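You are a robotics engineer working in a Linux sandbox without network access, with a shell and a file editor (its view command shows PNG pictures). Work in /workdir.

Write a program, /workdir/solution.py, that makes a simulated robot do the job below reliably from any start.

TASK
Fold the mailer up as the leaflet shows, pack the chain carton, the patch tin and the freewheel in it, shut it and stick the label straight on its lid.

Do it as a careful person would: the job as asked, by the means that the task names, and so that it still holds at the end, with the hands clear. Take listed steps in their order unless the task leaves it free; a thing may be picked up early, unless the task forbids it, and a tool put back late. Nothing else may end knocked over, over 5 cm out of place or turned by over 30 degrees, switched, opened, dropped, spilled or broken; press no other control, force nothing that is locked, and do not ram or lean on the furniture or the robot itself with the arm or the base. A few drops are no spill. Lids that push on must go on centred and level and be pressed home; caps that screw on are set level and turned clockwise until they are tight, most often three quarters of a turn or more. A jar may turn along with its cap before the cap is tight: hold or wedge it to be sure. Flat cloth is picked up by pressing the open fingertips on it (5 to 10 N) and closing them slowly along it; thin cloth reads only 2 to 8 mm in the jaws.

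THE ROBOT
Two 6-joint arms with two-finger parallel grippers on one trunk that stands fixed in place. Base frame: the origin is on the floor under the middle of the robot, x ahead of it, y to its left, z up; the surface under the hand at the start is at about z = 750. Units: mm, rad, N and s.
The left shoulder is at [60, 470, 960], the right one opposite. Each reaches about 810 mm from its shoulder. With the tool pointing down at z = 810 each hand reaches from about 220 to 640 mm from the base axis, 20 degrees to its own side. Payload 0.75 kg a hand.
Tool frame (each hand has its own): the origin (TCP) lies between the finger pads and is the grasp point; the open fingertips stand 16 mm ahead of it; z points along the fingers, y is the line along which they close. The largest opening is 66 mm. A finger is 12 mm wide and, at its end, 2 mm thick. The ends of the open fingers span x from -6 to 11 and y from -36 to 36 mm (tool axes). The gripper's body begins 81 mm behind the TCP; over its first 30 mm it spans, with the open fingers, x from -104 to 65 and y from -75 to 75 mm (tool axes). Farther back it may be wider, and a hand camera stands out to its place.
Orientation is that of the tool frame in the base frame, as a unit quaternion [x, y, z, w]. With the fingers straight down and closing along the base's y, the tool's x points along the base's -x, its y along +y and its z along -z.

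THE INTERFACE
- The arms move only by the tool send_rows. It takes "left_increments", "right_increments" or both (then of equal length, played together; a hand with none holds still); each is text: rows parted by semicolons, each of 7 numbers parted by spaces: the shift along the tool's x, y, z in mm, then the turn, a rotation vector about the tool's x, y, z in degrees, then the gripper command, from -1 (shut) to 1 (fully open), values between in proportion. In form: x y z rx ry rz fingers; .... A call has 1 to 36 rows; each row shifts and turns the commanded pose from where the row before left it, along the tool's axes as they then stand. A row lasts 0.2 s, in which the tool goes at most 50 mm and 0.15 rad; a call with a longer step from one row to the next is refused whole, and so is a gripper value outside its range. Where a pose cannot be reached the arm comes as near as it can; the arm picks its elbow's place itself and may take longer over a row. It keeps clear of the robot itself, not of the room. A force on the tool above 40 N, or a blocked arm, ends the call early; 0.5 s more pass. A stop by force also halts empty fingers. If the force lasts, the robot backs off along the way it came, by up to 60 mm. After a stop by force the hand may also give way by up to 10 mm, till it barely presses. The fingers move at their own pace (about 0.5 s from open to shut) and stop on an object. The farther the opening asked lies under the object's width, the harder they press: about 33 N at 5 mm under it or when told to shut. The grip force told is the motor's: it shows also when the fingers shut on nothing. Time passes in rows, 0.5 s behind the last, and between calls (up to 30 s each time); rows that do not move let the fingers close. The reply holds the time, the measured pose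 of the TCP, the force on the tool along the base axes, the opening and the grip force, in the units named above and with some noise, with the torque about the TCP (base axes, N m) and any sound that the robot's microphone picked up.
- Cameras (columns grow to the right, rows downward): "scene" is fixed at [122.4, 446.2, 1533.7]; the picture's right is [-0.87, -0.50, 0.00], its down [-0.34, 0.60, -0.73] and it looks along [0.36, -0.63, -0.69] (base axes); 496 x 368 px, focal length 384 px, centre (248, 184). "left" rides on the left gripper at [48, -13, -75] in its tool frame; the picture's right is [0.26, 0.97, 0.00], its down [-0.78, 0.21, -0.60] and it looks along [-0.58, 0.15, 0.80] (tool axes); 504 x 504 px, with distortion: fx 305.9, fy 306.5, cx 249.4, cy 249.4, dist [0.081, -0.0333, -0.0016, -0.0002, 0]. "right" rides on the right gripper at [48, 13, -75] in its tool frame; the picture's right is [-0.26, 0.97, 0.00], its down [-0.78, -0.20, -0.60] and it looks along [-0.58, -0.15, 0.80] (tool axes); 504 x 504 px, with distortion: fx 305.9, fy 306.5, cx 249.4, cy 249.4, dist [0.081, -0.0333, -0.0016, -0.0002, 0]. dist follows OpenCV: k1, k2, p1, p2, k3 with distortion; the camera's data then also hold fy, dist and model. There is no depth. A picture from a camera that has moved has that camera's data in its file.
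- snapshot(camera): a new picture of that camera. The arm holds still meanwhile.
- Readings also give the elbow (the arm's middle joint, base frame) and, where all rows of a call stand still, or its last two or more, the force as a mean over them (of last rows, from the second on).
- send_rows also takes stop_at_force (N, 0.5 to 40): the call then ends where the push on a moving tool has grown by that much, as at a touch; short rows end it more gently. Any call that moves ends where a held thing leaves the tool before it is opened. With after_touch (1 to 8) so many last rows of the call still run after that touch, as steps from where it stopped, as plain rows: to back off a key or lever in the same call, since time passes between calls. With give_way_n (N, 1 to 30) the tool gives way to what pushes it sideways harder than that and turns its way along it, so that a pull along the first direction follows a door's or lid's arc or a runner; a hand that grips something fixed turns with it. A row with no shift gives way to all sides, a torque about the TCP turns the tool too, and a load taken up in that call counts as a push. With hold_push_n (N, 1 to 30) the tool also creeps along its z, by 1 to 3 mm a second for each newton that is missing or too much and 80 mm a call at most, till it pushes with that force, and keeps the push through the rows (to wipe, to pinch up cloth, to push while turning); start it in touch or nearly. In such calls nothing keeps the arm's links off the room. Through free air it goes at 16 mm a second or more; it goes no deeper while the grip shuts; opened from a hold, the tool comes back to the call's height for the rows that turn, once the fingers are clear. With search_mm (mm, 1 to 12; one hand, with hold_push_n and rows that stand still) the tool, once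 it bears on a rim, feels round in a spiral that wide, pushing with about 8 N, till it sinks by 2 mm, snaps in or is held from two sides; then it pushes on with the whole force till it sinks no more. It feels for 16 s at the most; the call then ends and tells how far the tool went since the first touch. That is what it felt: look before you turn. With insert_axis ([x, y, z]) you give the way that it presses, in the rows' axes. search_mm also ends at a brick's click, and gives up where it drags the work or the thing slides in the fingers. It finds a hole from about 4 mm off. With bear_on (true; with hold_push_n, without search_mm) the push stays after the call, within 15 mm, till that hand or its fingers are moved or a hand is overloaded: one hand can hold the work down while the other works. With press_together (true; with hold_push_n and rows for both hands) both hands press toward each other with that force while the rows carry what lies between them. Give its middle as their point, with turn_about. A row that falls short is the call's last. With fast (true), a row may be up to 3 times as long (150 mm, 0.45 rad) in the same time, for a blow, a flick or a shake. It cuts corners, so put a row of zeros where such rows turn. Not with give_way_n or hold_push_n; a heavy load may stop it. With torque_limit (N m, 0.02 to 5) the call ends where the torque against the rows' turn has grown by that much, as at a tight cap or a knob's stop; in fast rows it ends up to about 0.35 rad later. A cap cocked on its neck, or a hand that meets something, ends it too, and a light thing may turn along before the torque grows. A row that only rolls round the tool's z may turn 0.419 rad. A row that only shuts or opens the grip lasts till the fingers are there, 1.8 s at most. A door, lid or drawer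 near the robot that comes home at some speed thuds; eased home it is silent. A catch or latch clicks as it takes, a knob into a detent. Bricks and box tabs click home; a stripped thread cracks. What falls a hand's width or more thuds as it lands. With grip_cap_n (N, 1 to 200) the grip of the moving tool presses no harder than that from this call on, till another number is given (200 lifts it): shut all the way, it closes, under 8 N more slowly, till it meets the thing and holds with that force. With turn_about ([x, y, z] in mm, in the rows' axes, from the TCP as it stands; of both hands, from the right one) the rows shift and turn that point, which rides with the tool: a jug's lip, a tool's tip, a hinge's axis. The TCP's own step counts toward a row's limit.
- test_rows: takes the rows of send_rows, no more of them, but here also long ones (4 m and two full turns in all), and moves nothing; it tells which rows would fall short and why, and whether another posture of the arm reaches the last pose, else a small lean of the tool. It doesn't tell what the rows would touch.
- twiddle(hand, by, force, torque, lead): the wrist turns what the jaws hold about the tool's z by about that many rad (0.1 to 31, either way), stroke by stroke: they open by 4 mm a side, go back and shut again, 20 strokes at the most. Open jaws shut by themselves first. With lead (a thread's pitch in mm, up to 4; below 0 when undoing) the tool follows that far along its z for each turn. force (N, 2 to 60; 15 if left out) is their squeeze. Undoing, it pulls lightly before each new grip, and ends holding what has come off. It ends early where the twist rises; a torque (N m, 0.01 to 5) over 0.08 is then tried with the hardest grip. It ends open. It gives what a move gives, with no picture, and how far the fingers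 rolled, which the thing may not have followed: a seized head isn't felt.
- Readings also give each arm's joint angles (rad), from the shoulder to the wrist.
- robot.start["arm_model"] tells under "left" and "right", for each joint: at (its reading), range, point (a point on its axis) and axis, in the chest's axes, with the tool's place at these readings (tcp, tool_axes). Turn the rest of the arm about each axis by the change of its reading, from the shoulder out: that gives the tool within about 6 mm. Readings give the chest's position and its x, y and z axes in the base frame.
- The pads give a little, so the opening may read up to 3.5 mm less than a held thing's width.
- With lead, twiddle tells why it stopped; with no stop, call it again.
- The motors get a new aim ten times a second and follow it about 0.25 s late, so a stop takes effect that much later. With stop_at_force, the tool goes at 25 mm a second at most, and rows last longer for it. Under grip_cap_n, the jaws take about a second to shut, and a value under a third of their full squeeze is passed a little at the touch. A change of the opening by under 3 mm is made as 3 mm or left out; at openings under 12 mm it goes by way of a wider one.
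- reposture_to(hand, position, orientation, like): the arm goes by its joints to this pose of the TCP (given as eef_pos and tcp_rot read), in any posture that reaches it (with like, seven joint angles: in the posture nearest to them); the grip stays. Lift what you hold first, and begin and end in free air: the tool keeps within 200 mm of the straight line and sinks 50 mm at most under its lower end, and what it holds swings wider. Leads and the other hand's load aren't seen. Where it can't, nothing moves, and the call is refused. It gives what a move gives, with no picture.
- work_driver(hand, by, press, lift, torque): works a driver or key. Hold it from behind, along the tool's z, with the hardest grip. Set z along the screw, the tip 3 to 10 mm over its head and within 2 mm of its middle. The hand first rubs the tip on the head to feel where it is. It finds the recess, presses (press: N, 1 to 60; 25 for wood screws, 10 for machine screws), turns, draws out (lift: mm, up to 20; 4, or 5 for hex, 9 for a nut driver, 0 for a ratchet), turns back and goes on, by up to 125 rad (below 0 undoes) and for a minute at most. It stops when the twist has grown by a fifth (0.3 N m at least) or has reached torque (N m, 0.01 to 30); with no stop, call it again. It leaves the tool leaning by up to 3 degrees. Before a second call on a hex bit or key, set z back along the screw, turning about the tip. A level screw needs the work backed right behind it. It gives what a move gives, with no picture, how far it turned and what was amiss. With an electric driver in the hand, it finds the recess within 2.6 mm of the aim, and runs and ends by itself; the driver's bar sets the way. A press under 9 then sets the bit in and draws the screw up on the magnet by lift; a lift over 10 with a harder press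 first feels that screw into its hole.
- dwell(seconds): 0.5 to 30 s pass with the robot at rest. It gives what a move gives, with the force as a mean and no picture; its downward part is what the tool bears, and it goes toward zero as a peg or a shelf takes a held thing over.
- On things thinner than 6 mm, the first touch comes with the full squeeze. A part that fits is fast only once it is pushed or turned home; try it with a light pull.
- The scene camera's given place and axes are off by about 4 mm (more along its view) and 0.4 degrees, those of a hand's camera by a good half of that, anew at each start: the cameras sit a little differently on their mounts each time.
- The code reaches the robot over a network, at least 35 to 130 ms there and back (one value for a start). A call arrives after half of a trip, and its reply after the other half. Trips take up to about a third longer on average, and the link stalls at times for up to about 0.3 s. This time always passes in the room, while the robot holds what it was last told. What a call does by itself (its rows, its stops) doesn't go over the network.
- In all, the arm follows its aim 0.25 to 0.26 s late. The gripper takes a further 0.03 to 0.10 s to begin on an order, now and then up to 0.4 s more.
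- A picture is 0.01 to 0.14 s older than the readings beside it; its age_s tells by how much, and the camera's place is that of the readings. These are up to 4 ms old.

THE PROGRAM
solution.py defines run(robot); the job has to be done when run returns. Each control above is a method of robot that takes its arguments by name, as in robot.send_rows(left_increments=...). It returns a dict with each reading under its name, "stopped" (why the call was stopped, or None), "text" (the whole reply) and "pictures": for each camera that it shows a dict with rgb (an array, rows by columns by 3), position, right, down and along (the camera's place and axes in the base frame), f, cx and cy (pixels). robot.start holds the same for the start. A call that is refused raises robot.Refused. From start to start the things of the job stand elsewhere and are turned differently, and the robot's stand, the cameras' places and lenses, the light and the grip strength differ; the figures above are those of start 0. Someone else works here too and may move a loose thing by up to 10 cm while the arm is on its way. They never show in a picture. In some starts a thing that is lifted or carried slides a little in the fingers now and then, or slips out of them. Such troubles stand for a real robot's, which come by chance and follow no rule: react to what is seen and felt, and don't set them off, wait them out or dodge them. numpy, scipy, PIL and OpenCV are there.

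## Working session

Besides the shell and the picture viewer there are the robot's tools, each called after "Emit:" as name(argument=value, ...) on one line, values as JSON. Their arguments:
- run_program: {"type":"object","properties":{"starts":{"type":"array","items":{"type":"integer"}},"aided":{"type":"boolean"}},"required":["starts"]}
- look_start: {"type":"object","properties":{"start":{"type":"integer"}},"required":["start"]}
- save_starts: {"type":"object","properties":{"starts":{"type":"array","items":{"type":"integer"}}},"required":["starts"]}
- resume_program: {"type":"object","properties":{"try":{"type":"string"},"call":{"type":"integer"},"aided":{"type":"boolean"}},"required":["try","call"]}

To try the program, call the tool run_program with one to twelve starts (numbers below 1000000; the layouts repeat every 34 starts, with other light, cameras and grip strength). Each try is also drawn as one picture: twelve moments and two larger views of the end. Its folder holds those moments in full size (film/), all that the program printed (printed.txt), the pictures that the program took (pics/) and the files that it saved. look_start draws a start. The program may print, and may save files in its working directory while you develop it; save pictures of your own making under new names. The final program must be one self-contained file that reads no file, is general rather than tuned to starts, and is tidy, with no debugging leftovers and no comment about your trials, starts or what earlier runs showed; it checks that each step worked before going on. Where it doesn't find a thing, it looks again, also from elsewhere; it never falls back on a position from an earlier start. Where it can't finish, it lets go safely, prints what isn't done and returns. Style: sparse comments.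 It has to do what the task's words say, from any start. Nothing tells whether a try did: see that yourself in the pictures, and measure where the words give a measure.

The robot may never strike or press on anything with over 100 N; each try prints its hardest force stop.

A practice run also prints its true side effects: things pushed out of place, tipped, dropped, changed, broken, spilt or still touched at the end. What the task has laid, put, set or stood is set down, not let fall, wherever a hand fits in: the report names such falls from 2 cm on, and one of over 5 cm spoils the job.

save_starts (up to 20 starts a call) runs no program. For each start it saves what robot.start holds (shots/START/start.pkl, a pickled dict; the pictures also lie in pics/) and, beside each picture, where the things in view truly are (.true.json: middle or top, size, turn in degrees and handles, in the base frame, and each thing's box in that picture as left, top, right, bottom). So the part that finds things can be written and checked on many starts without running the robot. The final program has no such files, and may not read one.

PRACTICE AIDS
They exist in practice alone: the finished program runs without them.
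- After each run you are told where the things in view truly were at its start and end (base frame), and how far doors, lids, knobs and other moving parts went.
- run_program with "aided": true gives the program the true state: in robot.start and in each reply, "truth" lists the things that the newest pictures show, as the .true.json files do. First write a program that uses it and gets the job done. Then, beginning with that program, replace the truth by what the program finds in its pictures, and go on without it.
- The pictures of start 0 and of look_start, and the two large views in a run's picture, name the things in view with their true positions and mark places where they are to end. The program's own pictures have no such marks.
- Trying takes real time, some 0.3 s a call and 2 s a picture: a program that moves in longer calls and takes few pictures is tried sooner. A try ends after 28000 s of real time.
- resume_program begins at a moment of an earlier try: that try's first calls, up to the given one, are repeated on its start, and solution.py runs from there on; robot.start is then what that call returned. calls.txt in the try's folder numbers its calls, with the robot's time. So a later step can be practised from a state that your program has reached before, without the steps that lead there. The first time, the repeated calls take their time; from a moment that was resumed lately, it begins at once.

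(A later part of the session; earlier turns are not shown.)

Emit:
run_program(starts=[1,2,3,4,5,6,8,9,10,11,13,14], aided=true)

```text
start 1: the program ran to its end; ended at 498 s after 175 calls; force stops 1, the hardest at 63 N; side effects: spares box is still touched; picture: runs/096_start1/film.png
truly, at the start (base frame, mm): mailer middle [314.0, -102.0, 751.0], turned -92.0 degrees; chain carton middle [556.0, 174.0, 759.0], turned 26.0 degrees; mailer inside top [318.0, -102.0, 753.0], turned -92.0 degrees; patch tin middle [273.0, 184.0, 758.0], turned 103.0 degrees; freewheel middle [395.0, 204.0, 758.0], turned 118.0 degrees; label middle [508.0, -374.0, 825.0], turned -80.0 degrees; mailer left inner wall middle [320.0, 92.0, 751.0], turned to 0.0 degrees (shut 90.0, open 0.0); mailer left wall top middle [319.0, 58.0, 751.0], turned to 0.0 degrees (shut 90.0, open 0.0); mailer back wall middle [402.0, -105.0, 751.0], turned to -0.0 degrees (shut 90.0, open 0.0); mailer right outer wall middle [310.0, -227.0, 751.0], turned to -0.0 degrees (shut 90.0, open 0.0); mailer left outer wall middle [318.0, 23.0, 751.0], turned to -0.0 degrees (shut 90.0, open 0.0); mailer front wall middle [226.0, -100.0, 751.0], turned to 0.0 degrees (shut 90.0, open 0.0); mailer right back ear middle [397.0, -220.0, 751.0], turned to 0.0 degrees (shut 90.0, open 0.0); mailer right wall top middle [309.0, -262.0, 751.0], turned to 0.0 degrees (shut 90.0, open 0.0); mailer right front ear middle [224.0, -215.0, 751.0], turned to -0.0 degrees (shut 90.0, open 0.0); mailer left back ear middle [404.0, 10.0, 751.0], turned to 0.0 degrees (shut 90.0, open 0.0)
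truly, at the end (base frame, mm): mailer middle [375.0, -26.0, 751.0], turned -89.0 degrees; chain carton middle [556.0, 174.0, 759.0], turned 26.0 degrees; mailer inside top [379.0, -26.0, 753.0], turned -89.0 degrees; patch tin middle [269.0, 207.0, 758.0], turned 118.0 degrees; freewheel middle [603.0, 284.0, 758.0], turned 127.0 degrees; label middle [508.0, -374.0, 825.0], turned -80.0 degrees; mailer right front ear middle [313.0, -141.0, 782.0], turned to -18.0 degrees (shut 90.0, open 0.0); mailer left outer wall middle [373.0, 99.0, 752.0], turned to 0.2 degrees (shut 90.0, open 0.0); mailer left front ear middle [342.0, 63.0, 781.0], turned to 90.8 degrees (shut 90.0, open 0.0); mailer left back ear middle [460.0, 60.0, 776.0], turned to 102.0 degrees (shut 90.0, open 0.0); mailer left wall top middle [372.0, 134.0, 752.0], turned to -0.1 degrees (shut 90.0, open 0.0); mailer right outer wall middle [377.0, -151.0, 752.0], turned to 0.3 degrees (shut 90.0, open 0.0); mailer right wall top middle [378.0, -186.0, 752.0], turned to -0.1 degrees (shut 90.0, open 0.0); mailer back wall middle [463.0, -24.0, 751.0], turned to 0.0 degrees (shut 90.0, open 0.0); mailer right inner wall middle [379.0, -220.0, 752.0], turned to -0.1 degrees (shut 90.0, open 0.0); mailer front wall middle [319.0, -27.0, 783.0], turned to 90.8 degrees (shut 90.0, open 0.0)
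truly, parts that move: mailer left inner wall turns from 90 (shut) to 0 (open) degrees: 0 at the start, 0 to 0.1 on the way, -0 at the end; mailer left wall top turns from 90 (shut) to 0 (open) degrees: 0 at the start, -0.1 to 0 on the way, -0.1 at the end; mailer back wall turns from 90 (shut) to 0 (open) degrees: -0 at the start, -0.1 to -0 on the way, 0 at the end; mailer right outer wall turns from 90 (shut) to 0 (open) degrees: -0 at the start, -0 to 0.5 on the way, 0.3 at the end; mailer left outer wall turns from 90 (shut) to 0 (open) degrees: -0 at the start, -0 to 0.2 on the way, 0.2 at the end; mailer front wall turns from 90 (shut) to 0 (open) degrees: 0 at the start, 0 to 152.7 on the way, 90.8 at the end; mailer right back ear turns from 90 (shut) to 0 (open) degrees: 0 at the start, -0.1 to 172 on the way, 101.8 at the end; mailer right wall top turns from 90 (shut) to 0 (open) degrees: 0 at the start, -0.1 to 0 on the way, -0.1 at the end
FAILED 175 stopped in row 1 (right hand): the force on the tool passed its limit at 63 N (the readings are from after the stop); the commanded pose is now the measured one ['fold_ends', 'fold_front_ear', 'do']
END 175 497.8 [375 -26 751 y-89 t0] FW91 LBE102 LFE91 RFE-18

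start 2: the program ran to its end; ended at 589 s after 200 calls; force stops 0; side effects: spares box is still touched; picture: runs/096_start2/film.png
truly, at the start (base frame, mm): mailer middle [324.0, -147.0, 751.0], turned -121.0 degrees; chain carton middle [341.0, 189.0, 759.0], turned 117.0 degrees; mailer inside top [328.0, -149.0, 753.0], turned -121.0 degrees; patch tin middle [461.0, 279.0, 758.0], turned 153.0 degrees; freewheel middle [591.0, 78.0, 758.0], turned -110.0 degrees; label middle [531.0, -399.0, 825.0], turned -118.0 degrees; mailer left front ear middle [308.0, -3.0, 751.0], turned to -0.0 degrees (shut 90.0, open 0.0); mailer left inner wall middle [423.0, 20.0, 751.0], turned to 0.0 degrees (shut 90.0, open 0.0); mailer left wall top middle [406.0, -9.0, 751.0], turned to 0.0 degrees (shut 90.0, open 0.0); mailer left outer wall middle [388.0, -39.0, 751.0], turned to -0.0 degrees (shut 90.0, open 0.0); mailer back wall middle [400.0, -192.0, 751.0], turned to -0.0 degrees (shut 90.0, open 0.0); mailer right back ear middle [340.0, -290.0, 751.0], turned to 0.0 degrees (shut 90.0, open 0.0); mailer right outer wall middle [260.0, -254.0, 751.0], turned to -0.0 degrees (shut 90.0, open 0.0); mailer lid middle [474.0, -236.0, 751.0], turned to -0.0 degrees (shut 90.0, open 0.0); mailer right lid wing middle [421.0, -326.0, 751.0], turned to 0.0 degrees (shut 90.0, open 0.0); mailer right wall top middle [242.0, -284.0, 751.0], turned to 0.0 degrees (shut 90.0, open 0.0)
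truly, at the end (base frame, mm): mailer middle [373.0, -27.0, 751.0], turned -93.0 degrees; chain carton middle [592.0, 297.0, 759.0], turned 0.0 degrees; mailer inside top [377.0, -27.0, 753.0], turned -93.0 degrees; patch tin middle [482.0, 309.0, 758.0], turned 176.0 degrees; freewheel middle [558.0, 167.0, 758.0], turned -105.0 degrees; label middle [531.0, -399.0, 825.0], turned -118.0 degrees; mailer right front ear middle [336.0, -114.0, 782.0], turned to 91.2 degrees (shut 90.0, open 0.0); mailer right outer wall middle [367.0, -141.0, 775.0], turned to 48.5 degrees (shut 90.0, open 0.0); mailer front wall middle [316.0, -24.0, 783.0], turned to 88.6 degrees (shut 90.0, open 0.0); mailer right wall top middle [365.0, -164.0, 801.0], turned to 1.8 degrees (shut 90.0, open 0.0); mailer right back ear middle [455.0, -117.0, 776.0], turned to 99.4 degrees (shut 90.0, open 0.0); mailer back wall middle [461.0, -32.0, 751.0], turned to 0.0 degrees (shut 90.0, open 0.0); mailer right inner wall middle [364.0, -183.0, 830.0], turned to 5.7 degrees (shut 90.0, open 0.0); mailer left front ear middle [346.0, 65.0, 782.0], turned to 90.3 degrees (shut 90.0, open 0.0); mailer left back ear middle [464.0, 53.0, 776.0], turned to 102.0 degrees (shut 90.0, open 0.0); mailer left outer wall middle [380.0, 98.0, 752.0], turned to 0.1 degrees (shut 90.0, open 0.0)
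truly, parts that move: mailer left front ear turns from 90 (shut) to 0 (open) degrees: -0 at the start, -45.7 to 151.6 on the way, 90.3 at the end; mailer left inner wall turns from 90 (shut) to 0 (open) degrees: 0 at the start, 0 to 0.1 on the way, 0 at the end; mailer left wall top turns from 90 (shut) to 0 (open) degrees: 0 at the start, -0.1 to 0 on the way, -0.1 at the end; mailer left outer wall turns from 90 (shut) to 0 (open) degrees: -0 at the start, -0 to 0.2 on the way, 0.1 at the end; mailer back wall turns from 90 (shut) to 0 (open) degrees: -0 at the start, -0.1 to -0 on the way, 0 at the end; mailer right back ear turns from 90 (shut) to 0 (open) degrees: 0 at the start, -0.1 to 172 on the way, 99.4 at the end; mailer right outer wall turns from 90 (shut) to 0 (open) degrees: -0 at the start, -0 to 91 on the way, 48.5 at the end; mailer lid turns from 90 (shut) to 0 (open) degrees: -0 at the start, -0 to 0.1 on the way, -0 at the end
FAILED 200 the left hand cannot reach [485.  57. 808.] [ 0.6  1.2  0.3  0.4  1.7 -2.5] ['fold_sides', 'raise_back', 'reach']
END 200 589.1 [373 -27 751 y-93 t0] FW89 LBE102 LFE90 RBE99 RFE91 RIW6 ROW48 RWT2

start 3: the program ran to its end; ended at 1219 s after 433 calls; force stops 0; side effects: none; picture: runs/096_start3/film.png
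truly, at the start (base frame, mm): mailer middle [313.0, -152.0, 751.0], turned -100.0 degrees; chain carton middle [395.0, 330.0, 759.0], turned 9.0 degrees; mailer inside top [317.0, -153.0, 753.0], turned -100.0 degrees; patch tin middle [409.0, 183.0, 758.0], turned 2.0 degrees; freewheel middle [481.0, 107.0, 758.0], turned -78.0 degrees; label middle [481.0, -437.0, 825.0], turned -127.0 degrees; mailer left inner wall middle [348.0, 39.0, 751.0], turned to 0.0 degrees (shut 90.0, open 0.0); mailer left wall top middle [342.0, 5.0, 751.0], turned to 0.0 degrees (shut 90.0, open 0.0); mailer left front ear middle [249.0, -24.0, 751.0], turned to -0.0 degrees (shut 90.0, open 0.0); mailer front wall middle [227.0, -136.0, 751.0], turned to 0.0 degrees (shut 90.0, open 0.0); mailer left outer wall middle [336.0, -29.0, 751.0], turned to -0.0 degrees (shut 90.0, open 0.0); mailer back wall middle [400.0, -168.0, 751.0], turned to -0.0 degrees (shut 90.0, open 0.0); mailer right outer wall middle [291.0, -275.0, 751.0], turned to -0.0 degrees (shut 90.0, open 0.0); mailer right front ear middle [207.0, -250.0, 751.0], turned to -0.0 degrees (shut 90.0, open 0.0); mailer right back ear middle [378.0, -281.0, 751.0], turned to 0.0 degrees (shut 90.0, open 0.0); mailer left back ear middle [419.0, -55.0, 751.0], turned to 0.0 degrees (shut 90.0, open 0.0)
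truly, at the end (base frame, mm): mailer middle [373.0, -41.0, 751.0], turned -92.0 degrees; label middle [375.0, -61.0, 814.0], turned -92.0 degrees; mailer right wall top middle [371.0, -131.0, 815.0], turned to 88.1 degrees (shut 90.0, open 0.0); mailer right outer wall middle [371.0, -134.0, 783.0], turned to 89.6 degrees (shut 90.0, open 0.0); mailer right lid wing middle [372.0, -123.0, 789.0], turned to 89.0 degrees (shut 90.0, open 0.0); mailer right inner wall middle [371.0, -127.0, 784.0], turned to 91.3 degrees (shut 90.0, open 0.0); mailer left wall top middle [376.0, 49.0, 815.0], turned to 85.7 degrees (shut 90.0, open 0.0); mailer lid middle [374.0, -41.0, 812.0], turned to 91.5 degrees (shut 90.0, open 0.0); mailer left outer wall middle [376.0, 53.0, 783.0], turned to 89.6 degrees (shut 90.0, open 0.0); mailer left inner wall middle [376.0, 46.0, 784.0], turned to 93.6 degrees (shut 90.0, open 0.0); mailer tuck flap middle [320.0, -39.0, 782.0], turned to 88.1 degrees (shut 90.0, open 0.0); mailer front wall middle [317.0, -39.0, 783.0], turned to 89.4 degrees (shut 90.0, open 0.0); mailer back wall middle [429.0, -42.0, 783.0], turned to 90.9 degrees (shut 90.0, open 0.0); label feeder middle [514.0, -462.0, 787.0], turned -128.0 degrees; mailer leaflet middle [785.0, -122.0, 883.0], turned -92.0 degrees
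truly, parts that move: mailer left inner wall turns from 90 (shut) to 0 (open) degrees: 0 at the start, 0 to 109 on the way, 93.6 at the end; mailer left wall top turns from 90 (shut) to 0 (open) degrees: 0 at the start, -0.1 to 98.4 on the way, 85.7 at the end; mailer left front ear turns from 90 (shut) to 0 (open) degrees: -0 at the start, -50.3 to 150.3 on the way, 89.5 at the end; mailer front wall turns from 90 (shut) to 0 (open) degrees: 0 at the start, 0 to 152.2 on the way, 89.4 at the end; mailer left outer wall turns from 90 (shut) to 0 (open) degrees: -0 at the start, -0 to 90.4 on the way, 89.6 at the end; mailer back wall turns from 90 (shut) to 0 (open) degrees: -0 at the start, -0.1 to 91.2 on the way, 90.9 at the end; mailer right outer wall turns from 90 (shut) to 0 (open) degrees: -0 at the start, -0 to 91 on the way, 89.6 at the end; mailer right front ear turns from 90 (shut) to 0 (open) degrees: -0 at the start, -49 to 151.8 on the way, 89.5 at the end
END 433 1218.3 [373 -41 751 y-92 t0] BW91 FW89 LIW94 LOW90 LWT86 L92 RIW91 RLW89 ROW90 RWT88 TF88

start 4: the program ran to its end; ended at 1197 s after 421 calls; force stops 0; side effects: none; picture: runs/096_start4/film.png
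truly, at the start (base frame, mm): mailer middle [312.0, -130.0, 751.0], turned -68.0 degrees; chain carton middle [549.0, 129.0, 759.0], turned -4.0 degrees; mailer inside top [316.0, -129.0, 753.0], turned -68.0 degrees; patch tin middle [452.0, 244.0, 758.0], turned -100.0 degrees; freewheel middle [339.0, 257.0, 758.0], turned 132.0 degrees; label middle [544.0, -439.0, 825.0], turned -117.0 degrees; mailer back wall middle [394.0, -98.0, 751.0], turned to -0.0 degrees (shut 90.0, open 0.0); mailer front wall middle [231.0, -162.0, 751.0], turned to 0.0 degrees (shut 90.0, open 0.0); mailer right outer wall middle [358.0, -246.0, 751.0], turned to -0.0 degrees (shut 90.0, open 0.0); mailer right back ear middle [435.0, -205.0, 751.0], turned to 0.0 degrees (shut 90.0, open 0.0); mailer left outer wall middle [266.0, -14.0, 751.0], turned to -0.0 degrees (shut 90.0, open 0.0); mailer left back ear middle [350.0, 9.0, 751.0], turned to 0.0 degrees (shut 90.0, open 0.0); mailer left inner wall middle [241.0, 51.0, 751.0], turned to 0.0 degrees (shut 90.0, open 0.0); mailer right front ear middle [274.0, -269.0, 751.0], turned to -0.0 degrees (shut 90.0, open 0.0); mailer left lid wing middle [436.0, 32.0, 751.0], turned to 0.0 degrees (shut 90.0, open 0.0); mailer right wall top middle [371.0, -279.0, 751.0], turned to 0.0 degrees (shut 90.0, open 0.0)
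truly, at the end (base frame, mm): mailer middle [375.0, -35.0, 751.0], turned -85.0 degrees; label middle [380.0, -55.0, 814.0], turned -85.0 degrees; mailer right wall top middle [383.0, -125.0, 814.0], turned to 92.6 degrees (shut 90.0, open 0.0); mailer right outer wall middle [384.0, -129.0, 783.0], turned to 89.6 degrees (shut 90.0, open 0.0); mailer right lid wing middle [384.0, -117.0, 789.0], turned to 89.0 degrees (shut 90.0, open 0.0); mailer right inner wall middle [383.0, -121.0, 783.0], turned to 86.7 degrees (shut 90.0, open 0.0); mailer left wall top middle [367.0, 54.0, 815.0], turned to 84.2 degrees (shut 90.0, open 0.0); mailer left outer wall middle [367.0, 58.0, 783.0], turned to 89.6 degrees (shut 90.0, open 0.0); mailer lid middle [376.0, -35.0, 812.0], turned to 91.5 degrees (shut 90.0, open 0.0); mailer left inner wall middle [367.0, 51.0, 784.0], turned to 95.1 degrees (shut 90.0, open 0.0); mailer front wall middle [318.0, -41.0, 783.0], turned to 89.4 degrees (shut 90.0, open 0.0); mailer tuck flap middle [321.0, -40.0, 782.0], turned to 88.1 degrees (shut 90.0, open 0.0); mailer back wall middle [431.0, -30.0, 783.0], turned to 90.9 degrees (shut 90.0, open 0.0); label feeder middle [580.0, -457.0, 787.0], turned -117.0 degrees; mailer leaflet middle [770.0, -126.0, 883.0], turned -90.0 degrees
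truly, parts that move: mailer back wall turns from 90 (shut) to 0 (open) degrees: -0 at the start, -0.1 to 92.4 on the way, 90.9 at the end; mailer front wall turns from 90 (shut) to 0 (open) degrees: 0 at the start, 0 to 150.5 on the way, 89.4 at the end; mailer right outer wall turns from 90 (shut) to 0 (open) degrees: -0 at the start, -0 to 90.7 on the way, 89.6 at the end; mailer right back ear turns from 90 (shut) to 0 (open) degrees: 0 at the start, -0.1 to 172 on the way, 89.5 at the end; mailer left outer wall turns from 90 (shut) to 0 (open) degrees: -0 at the start, -0 to 90.6 on the way, 89.6 at the end; mailer left back ear turns from 90 (shut) to 0 (open) degrees: 0 at the start, 0 to 172 on the way, 89.5 at the end; mailer left inner wall turns from 90 (shut) to 0 (open) degrees: 0 at the start, -0.1 to 110.5 on the way, 95.1 at the end; mailer right front ear turns from 90 (shut) to 0 (open) degrees: -0 at the start, -42.7 to 151.7 on the way, 89.5 at the end
END 421 1196.6 [375 -35 751 y-85 t0] BW91 FW89 LIW95 LOW90 LWT84 L92 RIW87 RLW89 ROW90 RWT93 TF88

start 5: the program ran to its end; ended at 471 s after 172 calls; force stops 1, the hardest at 47 N; side effects: spares box is still touched; spares box left front ear is still touched; picture: runs/096_start5/film.png
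truly, at the start (base frame, mm): mailer middle [263.0, -184.0, 751.0], turned -101.0 degrees; chain carton middle [583.0, 157.0, 759.0], turned -55.0 degrees; mailer inside top [267.0, -185.0, 753.0], turned -101.0 degrees; patch tin middle [458.0, 130.0, 758.0], turned -125.0 degrees; freewheel middle [241.0, 92.0, 758.0], turned 60.0 degrees; label middle [386.0, -462.0, 825.0], turned -100.0 degrees; mailer right lid wing middle [414.0, -321.0, 751.0], turned to 0.0 degrees (shut 90.0, open 0.0); label feeder middle [426.0, -469.0, 787.0], turned -100.0 degrees; mailer right back ear middle [326.0, -314.0, 751.0], turned to 0.0 degrees (shut 90.0, open 0.0); mailer lid middle [434.0, -217.0, 751.0], turned to -0.0 degrees (shut 90.0, open 0.0); mailer back wall middle [349.0, -201.0, 751.0], turned to -0.0 degrees (shut 90.0, open 0.0); mailer right outer wall middle [239.0, -307.0, 751.0], turned to -0.0 degrees (shut 90.0, open 0.0); mailer right wall top middle [232.0, -341.0, 751.0], turned to 0.0 degrees (shut 90.0, open 0.0); mailer left inner wall middle [300.0, 6.0, 751.0], turned to 0.0 degrees (shut 90.0, open 0.0); mailer right inner wall middle [226.0, -375.0, 751.0], turned to 0.0 degrees (shut 90.0, open 0.0); mailer tuck flap middle [515.0, -233.0, 751.0], turned to -0.0 degrees (shut 90.0, open 0.0)
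truly, at the end (base frame, mm): mailer middle [346.0, -27.0, 753.0], turned -89.0 degrees; chain carton middle [583.0, 157.0, 759.0], turned -55.0 degrees; mailer inside top [350.0, -27.0, 755.0], turned -89.0 degrees; patch tin middle [418.0, 263.0, 758.0], turned -180.0 degrees; freewheel middle [512.0, 248.0, 758.0], turned 94.0 degrees; label middle [386.0, -462.0, 825.0], turned -100.0 degrees; mailer left front ear middle [269.0, 86.0, 780.0], turned to -4.2 degrees (shut 90.0, open 0.0); mailer right outer wall middle [349.0, -152.0, 752.0], turned to 0.9 degrees (shut 90.0, open 0.0); mailer right back ear middle [434.0, -109.0, 776.0], turned to 101.7 degrees (shut 90.0, open 0.0); mailer right wall top middle [350.0, -186.0, 752.0], turned to -0.0 degrees (shut 90.0, open 0.0); mailer left outer wall middle [342.0, 98.0, 755.0], turned to 0.3 degrees (shut 90.0, open 0.0); mailer left wall top middle [342.0, 133.0, 755.0], turned to -0.1 degrees (shut 90.0, open 0.0); mailer back wall middle [434.0, -24.0, 753.0], turned to 0.5 degrees (shut 90.0, open 0.0); mailer right front ear middle [276.0, -144.0, 778.0], turned to -0.9 degrees (shut 90.0, open 0.0); mailer left inner wall middle [341.0, 167.0, 756.0], turned to 0.0 degrees (shut 90.0, open 0.0); mailer right inner wall middle [350.0, -221.0, 752.0], turned to -0.0 degrees (shut 90.0, open 0.0)
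truly, parts that move: mailer right lid wing turns from 90 (shut) to 0 (open) degrees: 0 at the start, 0 to 0.6 on the way, 0.6 at the end; mailer right back ear turns from 90 (shut) to 0 (open) degrees: 0 at the start, -0.1 to 172 on the way, 101.7 at the end; mailer lid turns from 90 (shut) to 0 (open) degrees: -0 at the start, -0 to -0 on the way, 0 at the end; mailer back wall turns from 90 (shut) to 0 (open) degrees: -0 at the start, -0.1 to 0.5 on the way, 0.5 at the end; mailer right outer wall turns from 90 (shut) to 0 (open) degrees: -0 at the start, -0 to 0.9 on the way, 0.9 at the end; mailer right wall top turns from 90 (shut) to 0 (open) degrees: 0 at the start, 0 to 0 on the way, -0 at the end; mailer left inner wall turns from 90 (shut) to 0 (open) degrees: 0 at the start, 0 to 0.2 on the way, 0 at the end; mailer right inner wall turns from 90 (shut) to 0 (open) degrees: 0 at the start, 0 to 0 on the way, -0 at the end
FAILED 172 stopped in row 2 (left hand): the force on the tool passed its limit at 47 N (the readings are from after the stop); the commanded pose is now the measured one ['fold_ends', 'fold_front_ear', 'do']
END 172 471.4 [346 -27 753 y-89 t1] LFE-4 RBE102

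start 6: the program ran to its end; ended at 362 s after 143 calls; force stops 1, the hardest at 40 N; side effects: none; picture: runs/096_start6/film.png
truly, at the start (base frame, mm): mailer middle [386.0, -155.0, 751.0], turned -93.0 degrees; chain carton middle [546.0, 124.0, 759.0], turned -148.0 degrees; mailer inside top [390.0, -155.0, 753.0], turned -93.0 degrees; patch tin middle [636.0, 251.0, 758.0], turned 63.0 degrees; freewheel middle [388.0, 163.0, 758.0], turned -174.0 degrees; label middle [401.0, -515.0, 825.0], turned -99.0 degrees; mailer front wall middle [298.0, -150.0, 751.0], turned to 0.0 degrees (shut 90.0, open 0.0); mailer right outer wall middle [379.0, -280.0, 751.0], turned to -0.0 degrees (shut 90.0, open 0.0); mailer back wall middle [474.0, -159.0, 751.0], turned to -0.0 degrees (shut 90.0, open 0.0); mailer right front ear middle [293.0, -265.0, 751.0], turned to -0.0 degrees (shut 90.0, open 0.0); mailer right wall top middle [378.0, -314.0, 751.0], turned to 0.0 degrees (shut 90.0, open 0.0); mailer right back ear middle [466.0, -274.0, 751.0], turned to 0.0 degrees (shut 90.0, open 0.0); mailer right inner wall middle [376.0, -349.0, 751.0], turned to 0.0 degrees (shut 90.0, open 0.0); mailer left outer wall middle [392.0, -30.0, 751.0], turned to -0.0 degrees (shut 90.0, open 0.0); mailer left front ear middle [305.0, -36.0, 751.0], turned to -0.0 degrees (shut 90.0, open 0.0); mailer left back ear middle [478.0, -44.0, 751.0], turned to 0.0 degrees (shut 90.0, open 0.0)
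truly, at the end (base frame, mm): mailer middle [362.0, -30.0, 752.0], turned -90.0 degrees; chain carton middle [441.0, 290.0, 759.0], turned 178.0 degrees; mailer inside top [366.0, -30.0, 753.0], turned -90.0 degrees; patch tin middle [636.0, 251.0, 758.0], turned 63.0 degrees; freewheel middle [554.0, 280.0, 758.0], turned -161.0 degrees; label middle [401.0, -515.0, 825.0], turned -99.0 degrees; mailer left front ear middle [275.0, 85.0, 752.0], turned to 0.0 degrees (shut 90.0, open 0.0); mailer front wall middle [274.0, -30.0, 752.0], turned to -0.0 degrees (shut 90.0, open 0.0); mailer left outer wall middle [362.0, 95.0, 752.0], turned to 0.1 degrees (shut 90.0, open 0.0); mailer right front ear middle [275.0, -145.0, 752.0], turned to 0.2 degrees (shut 90.0, open 0.0); mailer left wall top middle [362.0, 130.0, 752.0], turned to -0.1 degrees (shut 90.0, open 0.0); mailer left inner wall middle [361.0, 164.0, 752.0], turned to 0.0 degrees (shut 90.0, open 0.0); mailer right outer wall middle [362.0, -155.0, 752.0], turned to 0.3 degrees (shut 90.0, open 0.0); mailer right wall top middle [362.0, -190.0, 752.0], turned to -0.0 degrees (shut 90.0, open 0.0); mailer back wall middle [450.0, -30.0, 751.0], turned to -0.0 degrees (shut 90.0, open 0.0); mailer right back ear middle [448.0, -115.0, 776.0], turned to 101.9 degrees (shut 90.0, open 0.0)
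truly, parts that move: mailer front wall turns from 90 (shut) to 0 (open) degrees: 0 at the start, 0 to 0 on the way, -0 at the end; mailer right outer wall turns from 90 (shut) to 0 (open) degrees: -0 at the start, -0 to 0.3 on the way, 0.3 at the end; mailer back wall turns from 90 (shut) to 0 (open) degrees: -0 at the start, -0 to -0 on the way, -0 at the end; mailer right front ear turns from 90 (shut) to 0 (open) degrees: -0 at the start, -0 to 0.2 on the way, 0.2 at the end; mailer right wall top turns from 90 (shut) to 0 (open) degrees: 0 at the start, 0 to 0 on the way, -0 at the end; mailer right back ear turns from 90 (shut) to 0 (open) degrees: 0 at the start, -0.1 to 172 on the way, 101.9 at the end; mailer right inner wall turns from 90 (shut) to 0 (open) degrees: 0 at the start, 0 to 0 on the way, -0 at the end; mailer left outer wall turns from 90 (shut) to 0 (open) degrees: -0 at the start, -0 to 0.1 on the way, 0.1 at the end
FAILED 143 stopped in row 4 (right hand): the force on the tool passed its limit at 40 N (the readings are from after the stop); the commanded pose is now the measured one ['fold_ends', 'stand_ear', 'stand_up']
END 143 361.6 [362 -30 752 y-90 t0] RBE102

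start 8: the program ran to its end; ended at 1054 s after 373 calls; force stops 0; side effects: spares box flap is still touched; picture: runs/096_start8/film.png
truly, at the start (base frame, mm): mailer middle [315.0, -92.0, 751.0], turned -117.0 degrees; chain carton middle [488.0, 200.0, 759.0], turned 58.0 degrees; mailer inside top [318.0, -94.0, 753.0], turned -117.0 degrees; patch tin middle [517.0, 66.0, 758.0], turned -30.0 degrees; freewheel middle [320.0, 163.0, 758.0], turned -63.0 degrees; label middle [340.0, -441.0, 825.0], turned -107.0 degrees; mailer right back ear middle [341.0, -234.0, 751.0], turned to 0.0 degrees (shut 90.0, open 0.0); mailer right lid wing middle [424.0, -265.0, 751.0], turned to 0.0 degrees (shut 90.0, open 0.0); mailer back wall middle [393.0, -132.0, 751.0], turned to -0.0 degrees (shut 90.0, open 0.0); mailer left front ear middle [289.0, 49.0, 751.0], turned to -0.0 degrees (shut 90.0, open 0.0); mailer right outer wall middle [259.0, -204.0, 751.0], turned to -0.0 degrees (shut 90.0, open 0.0); mailer lid middle [471.0, -170.0, 751.0], turned to -0.0 degrees (shut 90.0, open 0.0); mailer right wall top middle [243.0, -235.0, 751.0], turned to 0.0 degrees (shut 90.0, open 0.0); mailer right inner wall middle [228.0, -266.0, 751.0], turned to 0.0 degrees (shut 90.0, open 0.0); mailer left outer wall middle [371.0, 20.0, 751.0], turned to -0.0 degrees (shut 90.0, open 0.0); mailer left wall top middle [386.0, 51.0, 751.0], turned to 0.0 degrees (shut 90.0, open 0.0)
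truly, at the end (base frame, mm): mailer middle [377.0, -32.0, 751.0], turned -93.0 degrees; chain carton middle [374.0, -30.0, 779.0], turned 86.0 degrees; freewheel middle [372.0, -69.0, 761.0], turned 165.0 degrees; label middle [340.0, -443.0, 825.0], turned -106.0 degrees; mailer left lid wing middle [384.0, 45.0, 844.0], turned to 100.9 degrees (shut 90.0, open 0.0); mailer right lid wing middle [376.0, -116.0, 843.0], turned to 87.3 degrees (shut 90.0, open 0.0); mailer right wall top middle [373.0, -123.0, 815.0], turned to 87.5 degrees (shut 90.0, open 0.0); mailer tuck flap middle [339.0, -30.0, 889.0], turned to 76.3 degrees (shut 90.0, open 0.0); mailer left wall top middle [382.0, 58.0, 814.0], turned to 93.1 degrees (shut 90.0, open 0.0); mailer right outer wall middle [372.0, -126.0, 783.0], turned to 89.6 degrees (shut 90.0, open 0.0); mailer right inner wall middle [373.0, -119.0, 784.0], turned to 91.8 degrees (shut 90.0, open 0.0); mailer right front ear middle [341.0, -121.0, 782.0], turned to 89.5 degrees (shut 90.0, open 0.0); mailer lid middle [398.0, -34.0, 858.0], turned to 37.1 degrees (shut 90.0, open 0.0); mailer left outer wall middle [382.0, 61.0, 783.0], turned to 89.6 degrees (shut 90.0, open 0.0); mailer front wall middle [321.0, -29.0, 783.0], turned to 89.5 degrees (shut 90.0, open 0.0); mailer back wall middle [433.0, -35.0, 783.0], turned to 91.2 degrees (shut 90.0, open 0.0)
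truly, parts that move: mailer right back ear turns from 90 (shut) to 0 (open) degrees: 0 at the start, -0.1 to 170.7 on the way, 89.5 at the end; mailer right lid wing turns from 90 (shut) to 0 (open) degrees: 0 at the start, -5.2 to 100.3 on the way, 87.3 at the end; mailer back wall turns from 90 (shut) to 0 (open) degrees: -0 at the start, -0.1 to 91.2 on the way, 91.2 at the end; mailer left front ear turns from 90 (shut) to 0 (open) degrees: -0 at the start, -49.8 to 153 on the way, 89.5 at the end; mailer right outer wall turns from 90 (shut) to 0 (open) degrees: -0 at the start, -0 to 91 on the way, 89.6 at the end; mailer lid turns from 90 (shut) to 0 (open) degrees: -0 at the start, -36.6 to 37.1 on the way, 37.1 at the end; mailer right wall top turns from 90 (shut) to 0 (open) degrees: 0 at the start, 0 to 98.7 on the way, 87.5 at the end; mailer right inner wall turns from 90 (shut) to 0 (open) degrees: 0 at the start, -0.1 to 110 on the way, 91.8 at the end
FAILED 373 stopped in row 3 (right hand): the arm was blocked (hand on something outside); the commanded pose is now the measured one ['shut', 'enter_wings', 'let_go']
END 373 1054.1 [377 -32 751 y-93 t0] LFE90 LLW101 LWT93 L37 RFE90 RIW92 RLW87 ROW90 RWT88 TF76

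start 9: the program ran to its end; ended at 1027 s after 361 calls; force stops 0; side effects: none; picture: runs/096_start9/film.png
truly, at the start (base frame, mm): mailer middle [317.0, -195.0, 751.0], turned -67.0 degrees; chain carton middle [437.0, 179.0, 759.0], turned 87.0 degrees; mailer inside top [320.0, -193.0, 753.0], turned -67.0 degrees; patch tin middle [600.0, 212.0, 758.0], turned 48.0 degrees; freewheel middle [271.0, 243.0, 758.0], turned 180.0 degrees; label middle [492.0, -417.0, 825.0], turned -124.0 degrees; mailer left inner wall middle [242.0, -16.0, 751.0], turned to 0.0 degrees (shut 90.0, open 0.0); mailer left back ear middle [352.0, -55.0, 751.0], turned to 0.0 degrees (shut 90.0, open 0.0); mailer left lid wing middle [437.0, -30.0, 751.0], turned to 0.0 degrees (shut 90.0, open 0.0); mailer left wall top middle [255.0, -47.0, 751.0], turned to 0.0 degrees (shut 90.0, open 0.0); mailer left outer wall middle [268.0, -79.0, 751.0], turned to -0.0 degrees (shut 90.0, open 0.0); mailer left front ear middle [192.0, -122.0, 751.0], turned to -0.0 degrees (shut 90.0, open 0.0); mailer front wall middle [236.0, -229.0, 751.0], turned to 0.0 degrees (shut 90.0, open 0.0); mailer back wall middle [398.0, -160.0, 751.0], turned to -0.0 degrees (shut 90.0, open 0.0); mailer lid middle [478.0, -127.0, 751.0], turned to -0.0 degrees (shut 90.0, open 0.0); mailer tuck flap middle [554.0, -95.0, 751.0], turned to -0.0 degrees (shut 90.0, open 0.0)
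truly, at the end (base frame, mm): mailer middle [369.0, -25.0, 751.0], turned -91.0 degrees; chain carton middle [535.0, 290.0, 759.0], turned -180.0 degrees; mailer inside top [373.0, -25.0, 753.0], turned -91.0 degrees; patch tin middle [372.0, 6.0, 761.0], turned -1.0 degrees; freewheel middle [271.0, 243.0, 758.0], turned 180.0 degrees; label middle [492.0, -417.0, 825.0], turned -124.0 degrees; mailer right lid wing middle [456.0, -132.0, 860.0], turned to -1.1 degrees (shut 90.0, open 0.0); mailer right wall top middle [368.0, -116.0, 815.0], turned to 85.6 degrees (shut 90.0, open 0.0); mailer right outer wall middle [368.0, -119.0, 783.0], turned to 89.6 degrees (shut 90.0, open 0.0); mailer right front ear middle [336.0, -115.0, 782.0], turned to 89.5 degrees (shut 90.0, open 0.0); mailer right inner wall middle [368.0, -112.0, 784.0], turned to 93.8 degrees (shut 90.0, open 0.0); mailer lid middle [457.0, -26.0, 860.0], turned to -32.6 degrees (shut 90.0, open 0.0); mailer front wall middle [312.0, -25.0, 783.0], turned to 89.4 degrees (shut 90.0, open 0.0); mailer tuck flap middle [502.0, -27.0, 929.0], turned to -0.0 degrees (shut 90.0, open 0.0); mailer back wall middle [426.0, -26.0, 783.0], turned to 89.1 degrees (shut 90.0, open 0.0); label feeder middle [525.0, -440.0, 787.0], turned -124.0 degrees
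truly, parts that move: mailer left inner wall turns from 90 (shut) to 0 (open) degrees: 0 at the start, 0 to 106.9 on the way, 95.8 at the end; mailer left back ear turns from 90 (shut) to 0 (open) degrees: 0 at the start, 0 to 172 on the way, 89.5 at the end; mailer left lid wing turns from 90 (shut) to 0 (open) degrees: 0 at the start, -0.4 to 0.5 on the way, -0.1 at the end; mailer left wall top turns from 90 (shut) to 0 (open) degrees: 0 at the start, -0.2 to 98.4 on the way, 83.5 at the end; mailer left outer wall turns from 90 (shut) to 0 (open) degrees: -0 at the start, -0 to 90.5 on the way, 89.6 at the end; mailer left front ear turns from 90 (shut) to 0 (open) degrees: -0 at the start, -45.3 to 150.9 on the way, 89.5 at the end; mailer front wall turns from 90 (shut) to 0 (open) degrees: 0 at the start, 0 to 150.8 on the way, 89.4 at the end; mailer back wall turns from 90 (shut) to 0 (open) degrees: -0 at the start, -0.1 to 89.5 on the way, 89.1 at the end
FAILED 361 the freewheel is not packed ['pack_all']
END 361 1027.3 [369 -25 751 y-91 t0] BW89 FW89 L-33 RFE90 RIW94 ROW90 RWT86

start 10: the program ran to its end; ended at 1195 s after 443 calls; force stops 1, the hardest at 40 N; side effects: none; picture: runs/096_start10/film.png
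truly, at the start (base frame, mm): mailer middle [394.0, -172.0, 751.0], turned -108.0 degrees; chain carton middle [502.0, 275.0, 759.0], turned 35.0 degrees; mailer inside top [398.0, -173.0, 753.0], turned -108.0 degrees; patch tin middle [572.0, 72.0, 758.0], turned -176.0 degrees; freewheel middle [360.0, 173.0, 758.0], turned -152.0 degrees; label middle [541.0, -463.0, 825.0], turned -59.0 degrees; mailer right outer wall middle [356.0, -291.0, 751.0], turned to -0.0 degrees (shut 90.0, open 0.0); mailer right front ear middle [276.0, -255.0, 751.0], turned to -0.0 degrees (shut 90.0, open 0.0); mailer right wall top middle [345.0, -324.0, 751.0], turned to 0.0 degrees (shut 90.0, open 0.0); mailer front wall middle [310.0, -145.0, 751.0], turned to 0.0 degrees (shut 90.0, open 0.0); mailer right inner wall middle [334.0, -357.0, 751.0], turned to 0.0 degrees (shut 90.0, open 0.0); mailer right back ear middle [441.0, -308.0, 751.0], turned to 0.0 degrees (shut 90.0, open 0.0); mailer back wall middle [478.0, -199.0, 751.0], turned to -0.0 degrees (shut 90.0, open 0.0); mailer right lid wing middle [528.0, -326.0, 751.0], turned to 0.0 degrees (shut 90.0, open 0.0); mailer left front ear middle [347.0, -36.0, 751.0], turned to -0.0 degrees (shut 90.0, open 0.0); mailer left outer wall middle [432.0, -53.0, 751.0], turned to -0.0 degrees (shut 90.0, open 0.0)
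truly, at the end (base frame, mm): mailer middle [369.0, -22.0, 751.0], turned -85.0 degrees; label middle [541.0, -463.0, 825.0], turned -59.0 degrees; label feeder middle [576.0, -443.0, 787.0], turned -59.0 degrees; mailer left wall top middle [361.0, 68.0, 815.0], turned to 87.1 degrees (shut 90.0, open 0.0); mailer left outer wall middle [361.0, 71.0, 783.0], turned to 89.6 degrees (shut 90.0, open 0.0); mailer left lid wing middle [363.0, 57.0, 789.0], turned to 97.4 degrees (shut 90.0, open 0.0); mailer lid middle [369.0, -22.0, 812.0], turned to 91.2 degrees (shut 90.0, open 0.0); mailer back wall middle [425.0, -17.0, 783.0], turned to 91.2 degrees (shut 90.0, open 0.0); mailer front wall middle [312.0, -27.0, 783.0], turned to 89.2 degrees (shut 90.0, open 0.0); mailer right wall top middle [377.0, -112.0, 815.0], turned to 84.6 degrees (shut 90.0, open 0.0); mailer right inner wall middle [377.0, -108.0, 784.0], turned to 94.7 degrees (shut 90.0, open 0.0)
truly, parts that move: mailer right outer wall turns from 90 (shut) to 0 (open) degrees: -0 at the start, -0 to 92.1 on the way, 89.6 at the end; mailer right front ear turns from 90 (shut) to 0 (open) degrees: -0 at the start, -25.1 to 152.7 on the way, 89.5 at the end; mailer right wall top turns from 90 (shut) to 0 (open) degrees: 0 at the start, 0 to 87 on the way, 84.6 at the end; mailer front wall turns from 90 (shut) to 0 (open) degrees: 0 at the start, -0.1 to 145.5 on the way, 89.2 at the end; mailer right inner wall turns from 90 (shut) to 0 (open) degrees: 0 at the start, 0 to 110.8 on the way, 94.7 at the end; mailer right back ear turns from 90 (shut) to 0 (open) degrees: 0 at the start, -0.1 to 172 on the way, 89.5 at the end; mailer back wall turns from 90 (shut) to 0 (open) degrees: -0 at the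 start, -0.1 to 91.2 on the way, 91.2 at the end; mailer right lid wing turns from 90 (shut) to 0 (open) degrees: 0 at the start, 0 to 100 on the way, 89 at the end
FAILED 443 stopped in row 19 (right hand): the force on the tool passed its limit at 40 N (the readings are from after the stop); the commanded pose is now the measured one ['label', 'peel_label', 'reach']
END 443 1194.8 [369 -22 751 y-85 t0] BW91 FW89 LLW97 LOW90 LWT87 L91 RIW95 RWT85

start 11: the program ran to its end; ended at 502 s after 183 calls; force stops 1, the hardest at 59 N; side effects: spares box is still touched; picture: runs/096_start11/film.png
truly, at the start (base frame, mm): mailer middle [331.0, -121.0, 751.0], turned -123.0 degrees; chain carton middle [504.0, 131.0, 759.0], turned 36.0 degrees; mailer inside top [334.0, -123.0, 753.0], turned -123.0 degrees; patch tin middle [378.0, 319.0, 758.0], turned -6.0 degrees; freewheel middle [378.0, 174.0, 758.0], turned -16.0 degrees; label middle [430.0, -452.0, 825.0], turned -61.0 degrees; mailer back wall middle [405.0, -169.0, 751.0], turned to -0.0 degrees (shut 90.0, open 0.0); mailer front wall middle [257.0, -73.0, 751.0], turned to 0.0 degrees (shut 90.0, open 0.0); mailer right outer wall middle [263.0, -226.0, 751.0], turned to -0.0 degrees (shut 90.0, open 0.0); mailer right back ear middle [341.0, -265.0, 751.0], turned to 0.0 degrees (shut 90.0, open 0.0); mailer right front ear middle [195.0, -171.0, 751.0], turned to -0.0 degrees (shut 90.0, open 0.0); mailer left outer wall middle [399.0, -16.0, 751.0], turned to -0.0 degrees (shut 90.0, open 0.0); mailer right wall top middle [244.0, -255.0, 751.0], turned to 0.0 degrees (shut 90.0, open 0.0); mailer left back ear middle [466.0, -72.0, 751.0], turned to 0.0 degrees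 (shut 90.0, open 0.0); mailer left front ear middle [321.0, 22.0, 751.0], turned to -0.0 degrees (shut 90.0, open 0.0); mailer lid middle [477.0, -216.0, 751.0], turned to -0.0 degrees (shut 90.0, open 0.0)
truly, at the end (base frame, mm): mailer middle [377.0, -25.0, 751.0], turned -90.0 degrees; chain carton middle [498.0, 288.0, 759.0], turned -1.0 degrees; mailer inside top [381.0, -25.0, 753.0], turned -90.0 degrees; patch tin middle [378.0, 319.0, 758.0], turned -6.0 degrees; freewheel middle [608.0, 278.0, 758.0], turned 21.0 degrees; label middle [430.0, -452.0, 825.0], turned -61.0 degrees; mailer right front ear middle [303.0, -137.0, 779.0], turned to -27.2 degrees (shut 90.0, open 0.0); mailer left outer wall middle [376.0, 100.0, 752.0], turned to 0.1 degrees (shut 90.0, open 0.0); mailer left back ear middle [463.0, 60.0, 776.0], turned to 101.9 degrees (shut 90.0, open 0.0); mailer left front ear middle [338.0, 64.0, 786.0], turned to 91.6 degrees (shut 90.0, open 0.0); mailer left wall top middle [376.0, 135.0, 752.0], turned to -0.1 degrees (shut 90.0, open 0.0); mailer right outer wall middle [377.0, -150.0, 752.0], turned to 0.3 degrees (shut 90.0, open 0.0); mailer back wall middle [465.0, -24.0, 751.0], turned to 0.0 degrees (shut 90.0, open 0.0); mailer right wall top middle [377.0, -185.0, 752.0], turned to -0.1 degrees (shut 90.0, open 0.0); mailer right inner wall middle [377.0, -219.0, 752.0], turned to -0.1 degrees (shut 90.0, open 0.0); mailer front wall middle [314.0, -25.0, 782.0], turned to 78.5 degrees (shut 90.0, open 0.0)
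truly, parts that move: mailer back wall turns from 90 (shut) to 0 (open) degrees: -0 at the start, -0 to -0 on the way, 0 at the end; mailer front wall turns from 90 (shut) to 0 (open) degrees: 0 at the start, 0 to 154.4 on the way, 78.5 at the end; mailer right outer wall turns from 90 (shut) to 0 (open) degrees: -0 at the start, -0 to 0.6 on the way, 0.3 at the end; mailer right back ear turns from 90 (shut) to 0 (open) degrees: 0 at the start, -0.1 to 172 on the way, 101.9 at the end; mailer right front ear turns from 90 (shut) to 0 (open) degrees: -0 at the start, -56.6 to 0.1 on the way, -27.2 at the end; mailer left outer wall turns from 90 (shut) to 0 (open) degrees: -0 at the start, -0 to 0.1 on the way, 0.1 at the end; mailer right wall top turns from 90 (shut) to 0 (open) degrees: 0 at the start, -0.1 to 0 on the way, -0.1 at the end; mailer left back ear turns from 90 (shut) to 0 (open) degrees: 0 at the start, 0 to 172 on the way, 101.9 at the end
FAILED 183 stopped in row 2 (right hand): the force on the tool passed its limit at 59 N (the readings are from after the stop); the commanded pose is now the measured one ['fold_ends', 'fold_front_ear', 'do']
END 183 502.0 [377 -25 751 y-90 t0] FW78 LBE102 LFE92 RFE-27

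start 13: the program ran to its end; ended at 1114 s after 404 calls; force stops 1, the hardest at 40 N; side effects: none; picture: runs/096_start13/film.png
truly, at the start (base frame, mm): mailer middle [328.0, -123.0, 751.0], turned -129.0 degrees; chain carton middle [601.0, 176.0, 759.0], turned 9.0 degrees; mailer inside top [331.0, -125.0, 753.0], turned -129.0 degrees; patch tin middle [479.0, 222.0, 758.0], turned -48.0 degrees; freewheel middle [565.0, 57.0, 758.0], turned 53.0 degrees; label middle [590.0, -471.0, 825.0], turned -57.0 degrees; mailer left front ear middle [333.0, 21.0, 751.0], turned to -0.0 degrees (shut 90.0, open 0.0); mailer left wall top middle [429.0, 1.0, 751.0], turned to 0.0 degrees (shut 90.0, open 0.0); mailer left inner wall middle [451.0, 28.0, 751.0], turned to 0.0 degrees (shut 90.0, open 0.0); mailer left outer wall middle [407.0, -26.0, 751.0], turned to -0.0 degrees (shut 90.0, open 0.0); mailer front wall middle [260.0, -67.0, 751.0], turned to 0.0 degrees (shut 90.0, open 0.0); mailer right outer wall middle [249.0, -220.0, 751.0], turned to -0.0 degrees (shut 90.0, open 0.0); mailer right back ear middle [323.0, -266.0, 751.0], turned to 0.0 degrees (shut 90.0, open 0.0); mailer back wall middle [396.0, -178.0, 751.0], turned to -0.0 degrees (shut 90.0, open 0.0); mailer right wall top middle [227.0, -247.0, 751.0], turned to 0.0 degrees (shut 90.0, open 0.0); mailer right front ear middle [188.0, -157.0, 751.0], turned to -0.0 degrees (shut 90.0, open 0.0)
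truly, at the end (base frame, mm): label middle [590.0, -471.0, 825.0], turned -57.0 degrees; label feeder middle [624.0, -449.0, 787.0], turned -57.0 degrees; mailer left wall top middle [381.0, 64.0, 814.0], turned to 93.6 degrees (shut 90.0, open 0.0); mailer left outer wall middle [381.0, 67.0, 783.0], turned to 89.6 degrees (shut 90.0, open 0.0); mailer left lid wing middle [381.0, 53.0, 789.0], turned to 97.5 degrees (shut 90.0, open 0.0); mailer lid middle [374.0, -26.0, 812.0], turned to 91.2 degrees (shut 90.0, open 0.0); mailer front wall middle [317.0, -22.0, 783.0], turned to 89.2 degrees (shut 90.0, open 0.0); mailer tuck flap middle [320.0, -22.0, 782.0], turned to 88.4 degrees (shut 90.0, open 0.0); mailer back wall middle [429.0, -30.0, 783.0], turned to 91.2 degrees (shut 90.0, open 0.0); mailer right wall top middle [367.0, -116.0, 815.0], turned to 84.5 degrees (shut 90.0, open 0.0); mailer right inner wall middle [367.0, -112.0, 784.0], turned to 94.8 degrees (shut 90.0, open 0.0)
truly, parts that move: mailer left front ear turns from 90 (shut) to 0 (open) degrees: -0 at the start, -52.4 to 152.3 on the way, 89.5 at the end; mailer left wall top turns from 90 (shut) to 0 (open) degrees: 0 at the start, -0.2 to 98.2 on the way, 93.6 at the end; mailer left inner wall turns from 90 (shut) to 0 (open) degrees: 0 at the start, -0.1 to 110.3 on the way, 85.7 at the end; mailer left outer wall turns from 90 (shut) to 0 (open) degrees: -0 at the start, -0.1 to 90.5 on the way, 89.6 at the end; mailer front wall turns from 90 (shut) to 0 (open) degrees: 0 at the start, -0.1 to 152.8 on the way, 89.2 at the end; mailer right outer wall turns from 90 (shut) to 0 (open) degrees: -0 at the start, -0 to 91 on the way, 89.6 at the end; mailer right back ear turns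 from 90 (shut) to 0 (open) degrees: 0 at the start, -0.1 to 172 on the way, 89.5 at the end; mailer back wall turns from 90 (shut) to 0 (open) degrees: -0 at the start, -0.1 to 92.4 on the way, 91.2 at the end
FAILED 404 stopped in row 19 (right hand): the force on the tool passed its limit at 40 N (the readings are from after the stop); the commanded pose is now the measured one ['label', 'peel_label', 'reach']
END 404 1114.3 [374 -26 751 y-95 t0] BW91 FW89 LLW98 LOW90 LWT94 L91 RIW95 RWT84 TF88

start 14: the program ran to its end; ended at 517 s after 184 calls; force stops 1, the hardest at 65 N; side effects: spares box is still touched; spares box right front ear is still touched; picture: runs/096_start14/film.png
truly, at the start (base frame, mm): mailer middle [365.0, -140.0, 751.0], turned -114.0 degrees; chain carton middle [435.0, 270.0, 759.0], turned 95.0 degrees; mailer inside top [369.0, -142.0, 753.0], turned -114.0 degrees; patch tin middle [612.0, 241.0, 758.0], turned -144.0 degrees; freewheel middle [547.0, 115.0, 758.0], turned -117.0 degrees; label middle [473.0, -450.0, 825.0], turned -87.0 degrees; mailer front wall middle [285.0, -105.0, 751.0], turned to 0.0 degrees (shut 90.0, open 0.0); mailer right front ear middle [239.0, -211.0, 751.0], turned to -0.0 degrees (shut 90.0, open 0.0); mailer right outer wall middle [315.0, -255.0, 751.0], turned to -0.0 degrees (shut 90.0, open 0.0); mailer right wall top middle [301.0, -287.0, 751.0], turned to 0.0 degrees (shut 90.0, open 0.0); mailer back wall middle [446.0, -176.0, 751.0], turned to -0.0 degrees (shut 90.0, open 0.0); mailer right back ear middle [398.0, -280.0, 751.0], turned to 0.0 degrees (shut 90.0, open 0.0); mailer right inner wall middle [287.0, -318.0, 751.0], turned to 0.0 degrees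 (shut 90.0, open 0.0); mailer left front ear middle [332.0, 0.0, 751.0], turned to -0.0 degrees (shut 90.0, open 0.0); mailer left outer wall middle [415.0, -26.0, 751.0], turned to -0.0 degrees (shut 90.0, open 0.0); mailer left back ear middle [490.0, -70.0, 751.0], turned to 0.0 degrees (shut 90.0, open 0.0)
truly, at the end (base frame, mm): mailer middle [369.0, -31.0, 754.0], turned -89.0 degrees; chain carton middle [435.0, 270.0, 759.0], turned 95.0 degrees; mailer inside top [373.0, -31.0, 756.0], turned -89.0 degrees; patch tin middle [612.0, 241.0, 758.0], turned -144.0 degrees; freewheel middle [538.0, 288.0, 758.0], turned -112.0 degrees; label middle [473.0, -450.0, 825.0], turned -87.0 degrees; mailer right front ear middle [295.0, -146.0, 782.0], turned to -18.9 degrees (shut 90.0, open 0.0); mailer left outer wall middle [366.0, 94.0, 751.0], turned to 1.7 degrees (shut 90.0, open 0.0); mailer left back ear middle [454.0, 56.0, 776.0], turned to 101.9 degrees (shut 90.0, open 0.0); mailer left front ear middle [321.0, 59.0, 789.0], turned to 89.6 degrees (shut 90.0, open 0.0); mailer left wall top middle [366.0, 128.0, 752.0], turned to -0.1 degrees (shut 90.0, open 0.0); mailer right outer wall middle [371.0, -156.0, 758.0], turned to 0.3 degrees (shut 90.0, open 0.0); mailer right wall top middle [372.0, -191.0, 759.0], turned to -0.1 degrees (shut 90.0, open 0.0); mailer back wall middle [457.0, -30.0, 754.0], turned to 0.1 degrees (shut 90.0, open 0.0); mailer right inner wall middle [373.0, -225.0, 760.0], turned to -0.0 degrees (shut 90.0, open 0.0); mailer front wall middle [300.0, -32.0, 783.0], turned to 66.5 degrees (shut 90.0, open 0.0)
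truly, parts that move: mailer front wall turns from 90 (shut) to 0 (open) degrees: 0 at the start, 0 to 154 on the way, 66.5 at the end; mailer right front ear turns from 90 (shut) to 0 (open) degrees: -0 at the start, -55.5 to 0.2 on the way, -18.9 at the end; mailer right outer wall turns from 90 (shut) to 0 (open) degrees: -0 at the start, -0 to 0.6 on the way, 0.3 at the end; mailer right wall top turns from 90 (shut) to 0 (open) degrees: 0 at the start, -0.1 to 0 on the way, -0.1 at the end; mailer back wall turns from 90 (shut) to 0 (open) degrees: -0 at the start, -0.1 to 0.1 on the way, 0.1 at the end; mailer right back ear turns from 90 (shut) to 0 (open) degrees: 0 at the start, -0.1 to 172 on the way, 101.9 at the end; mailer right inner wall turns from 90 (shut) to 0 (open) degrees: 0 at the start, 0 to 0 on the way, -0 at the end; mailer left front ear turns from 90 (shut) to 0 (open) degrees: -0 at the start, -56.6 to 150.5 on the way, 89.6 at the end
FAILED 184 stopped in row 2 (right hand): the force on the tool passed its limit at 65 N (the readings are from after the stop); the commanded pose is now the measured one ['fold_ends', 'fold_front_ear', 'do']
END 184 517.1 [369 -31 754 y-89 t2] FW66 LBE102 LFE90 LOW2 RFE-19
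```

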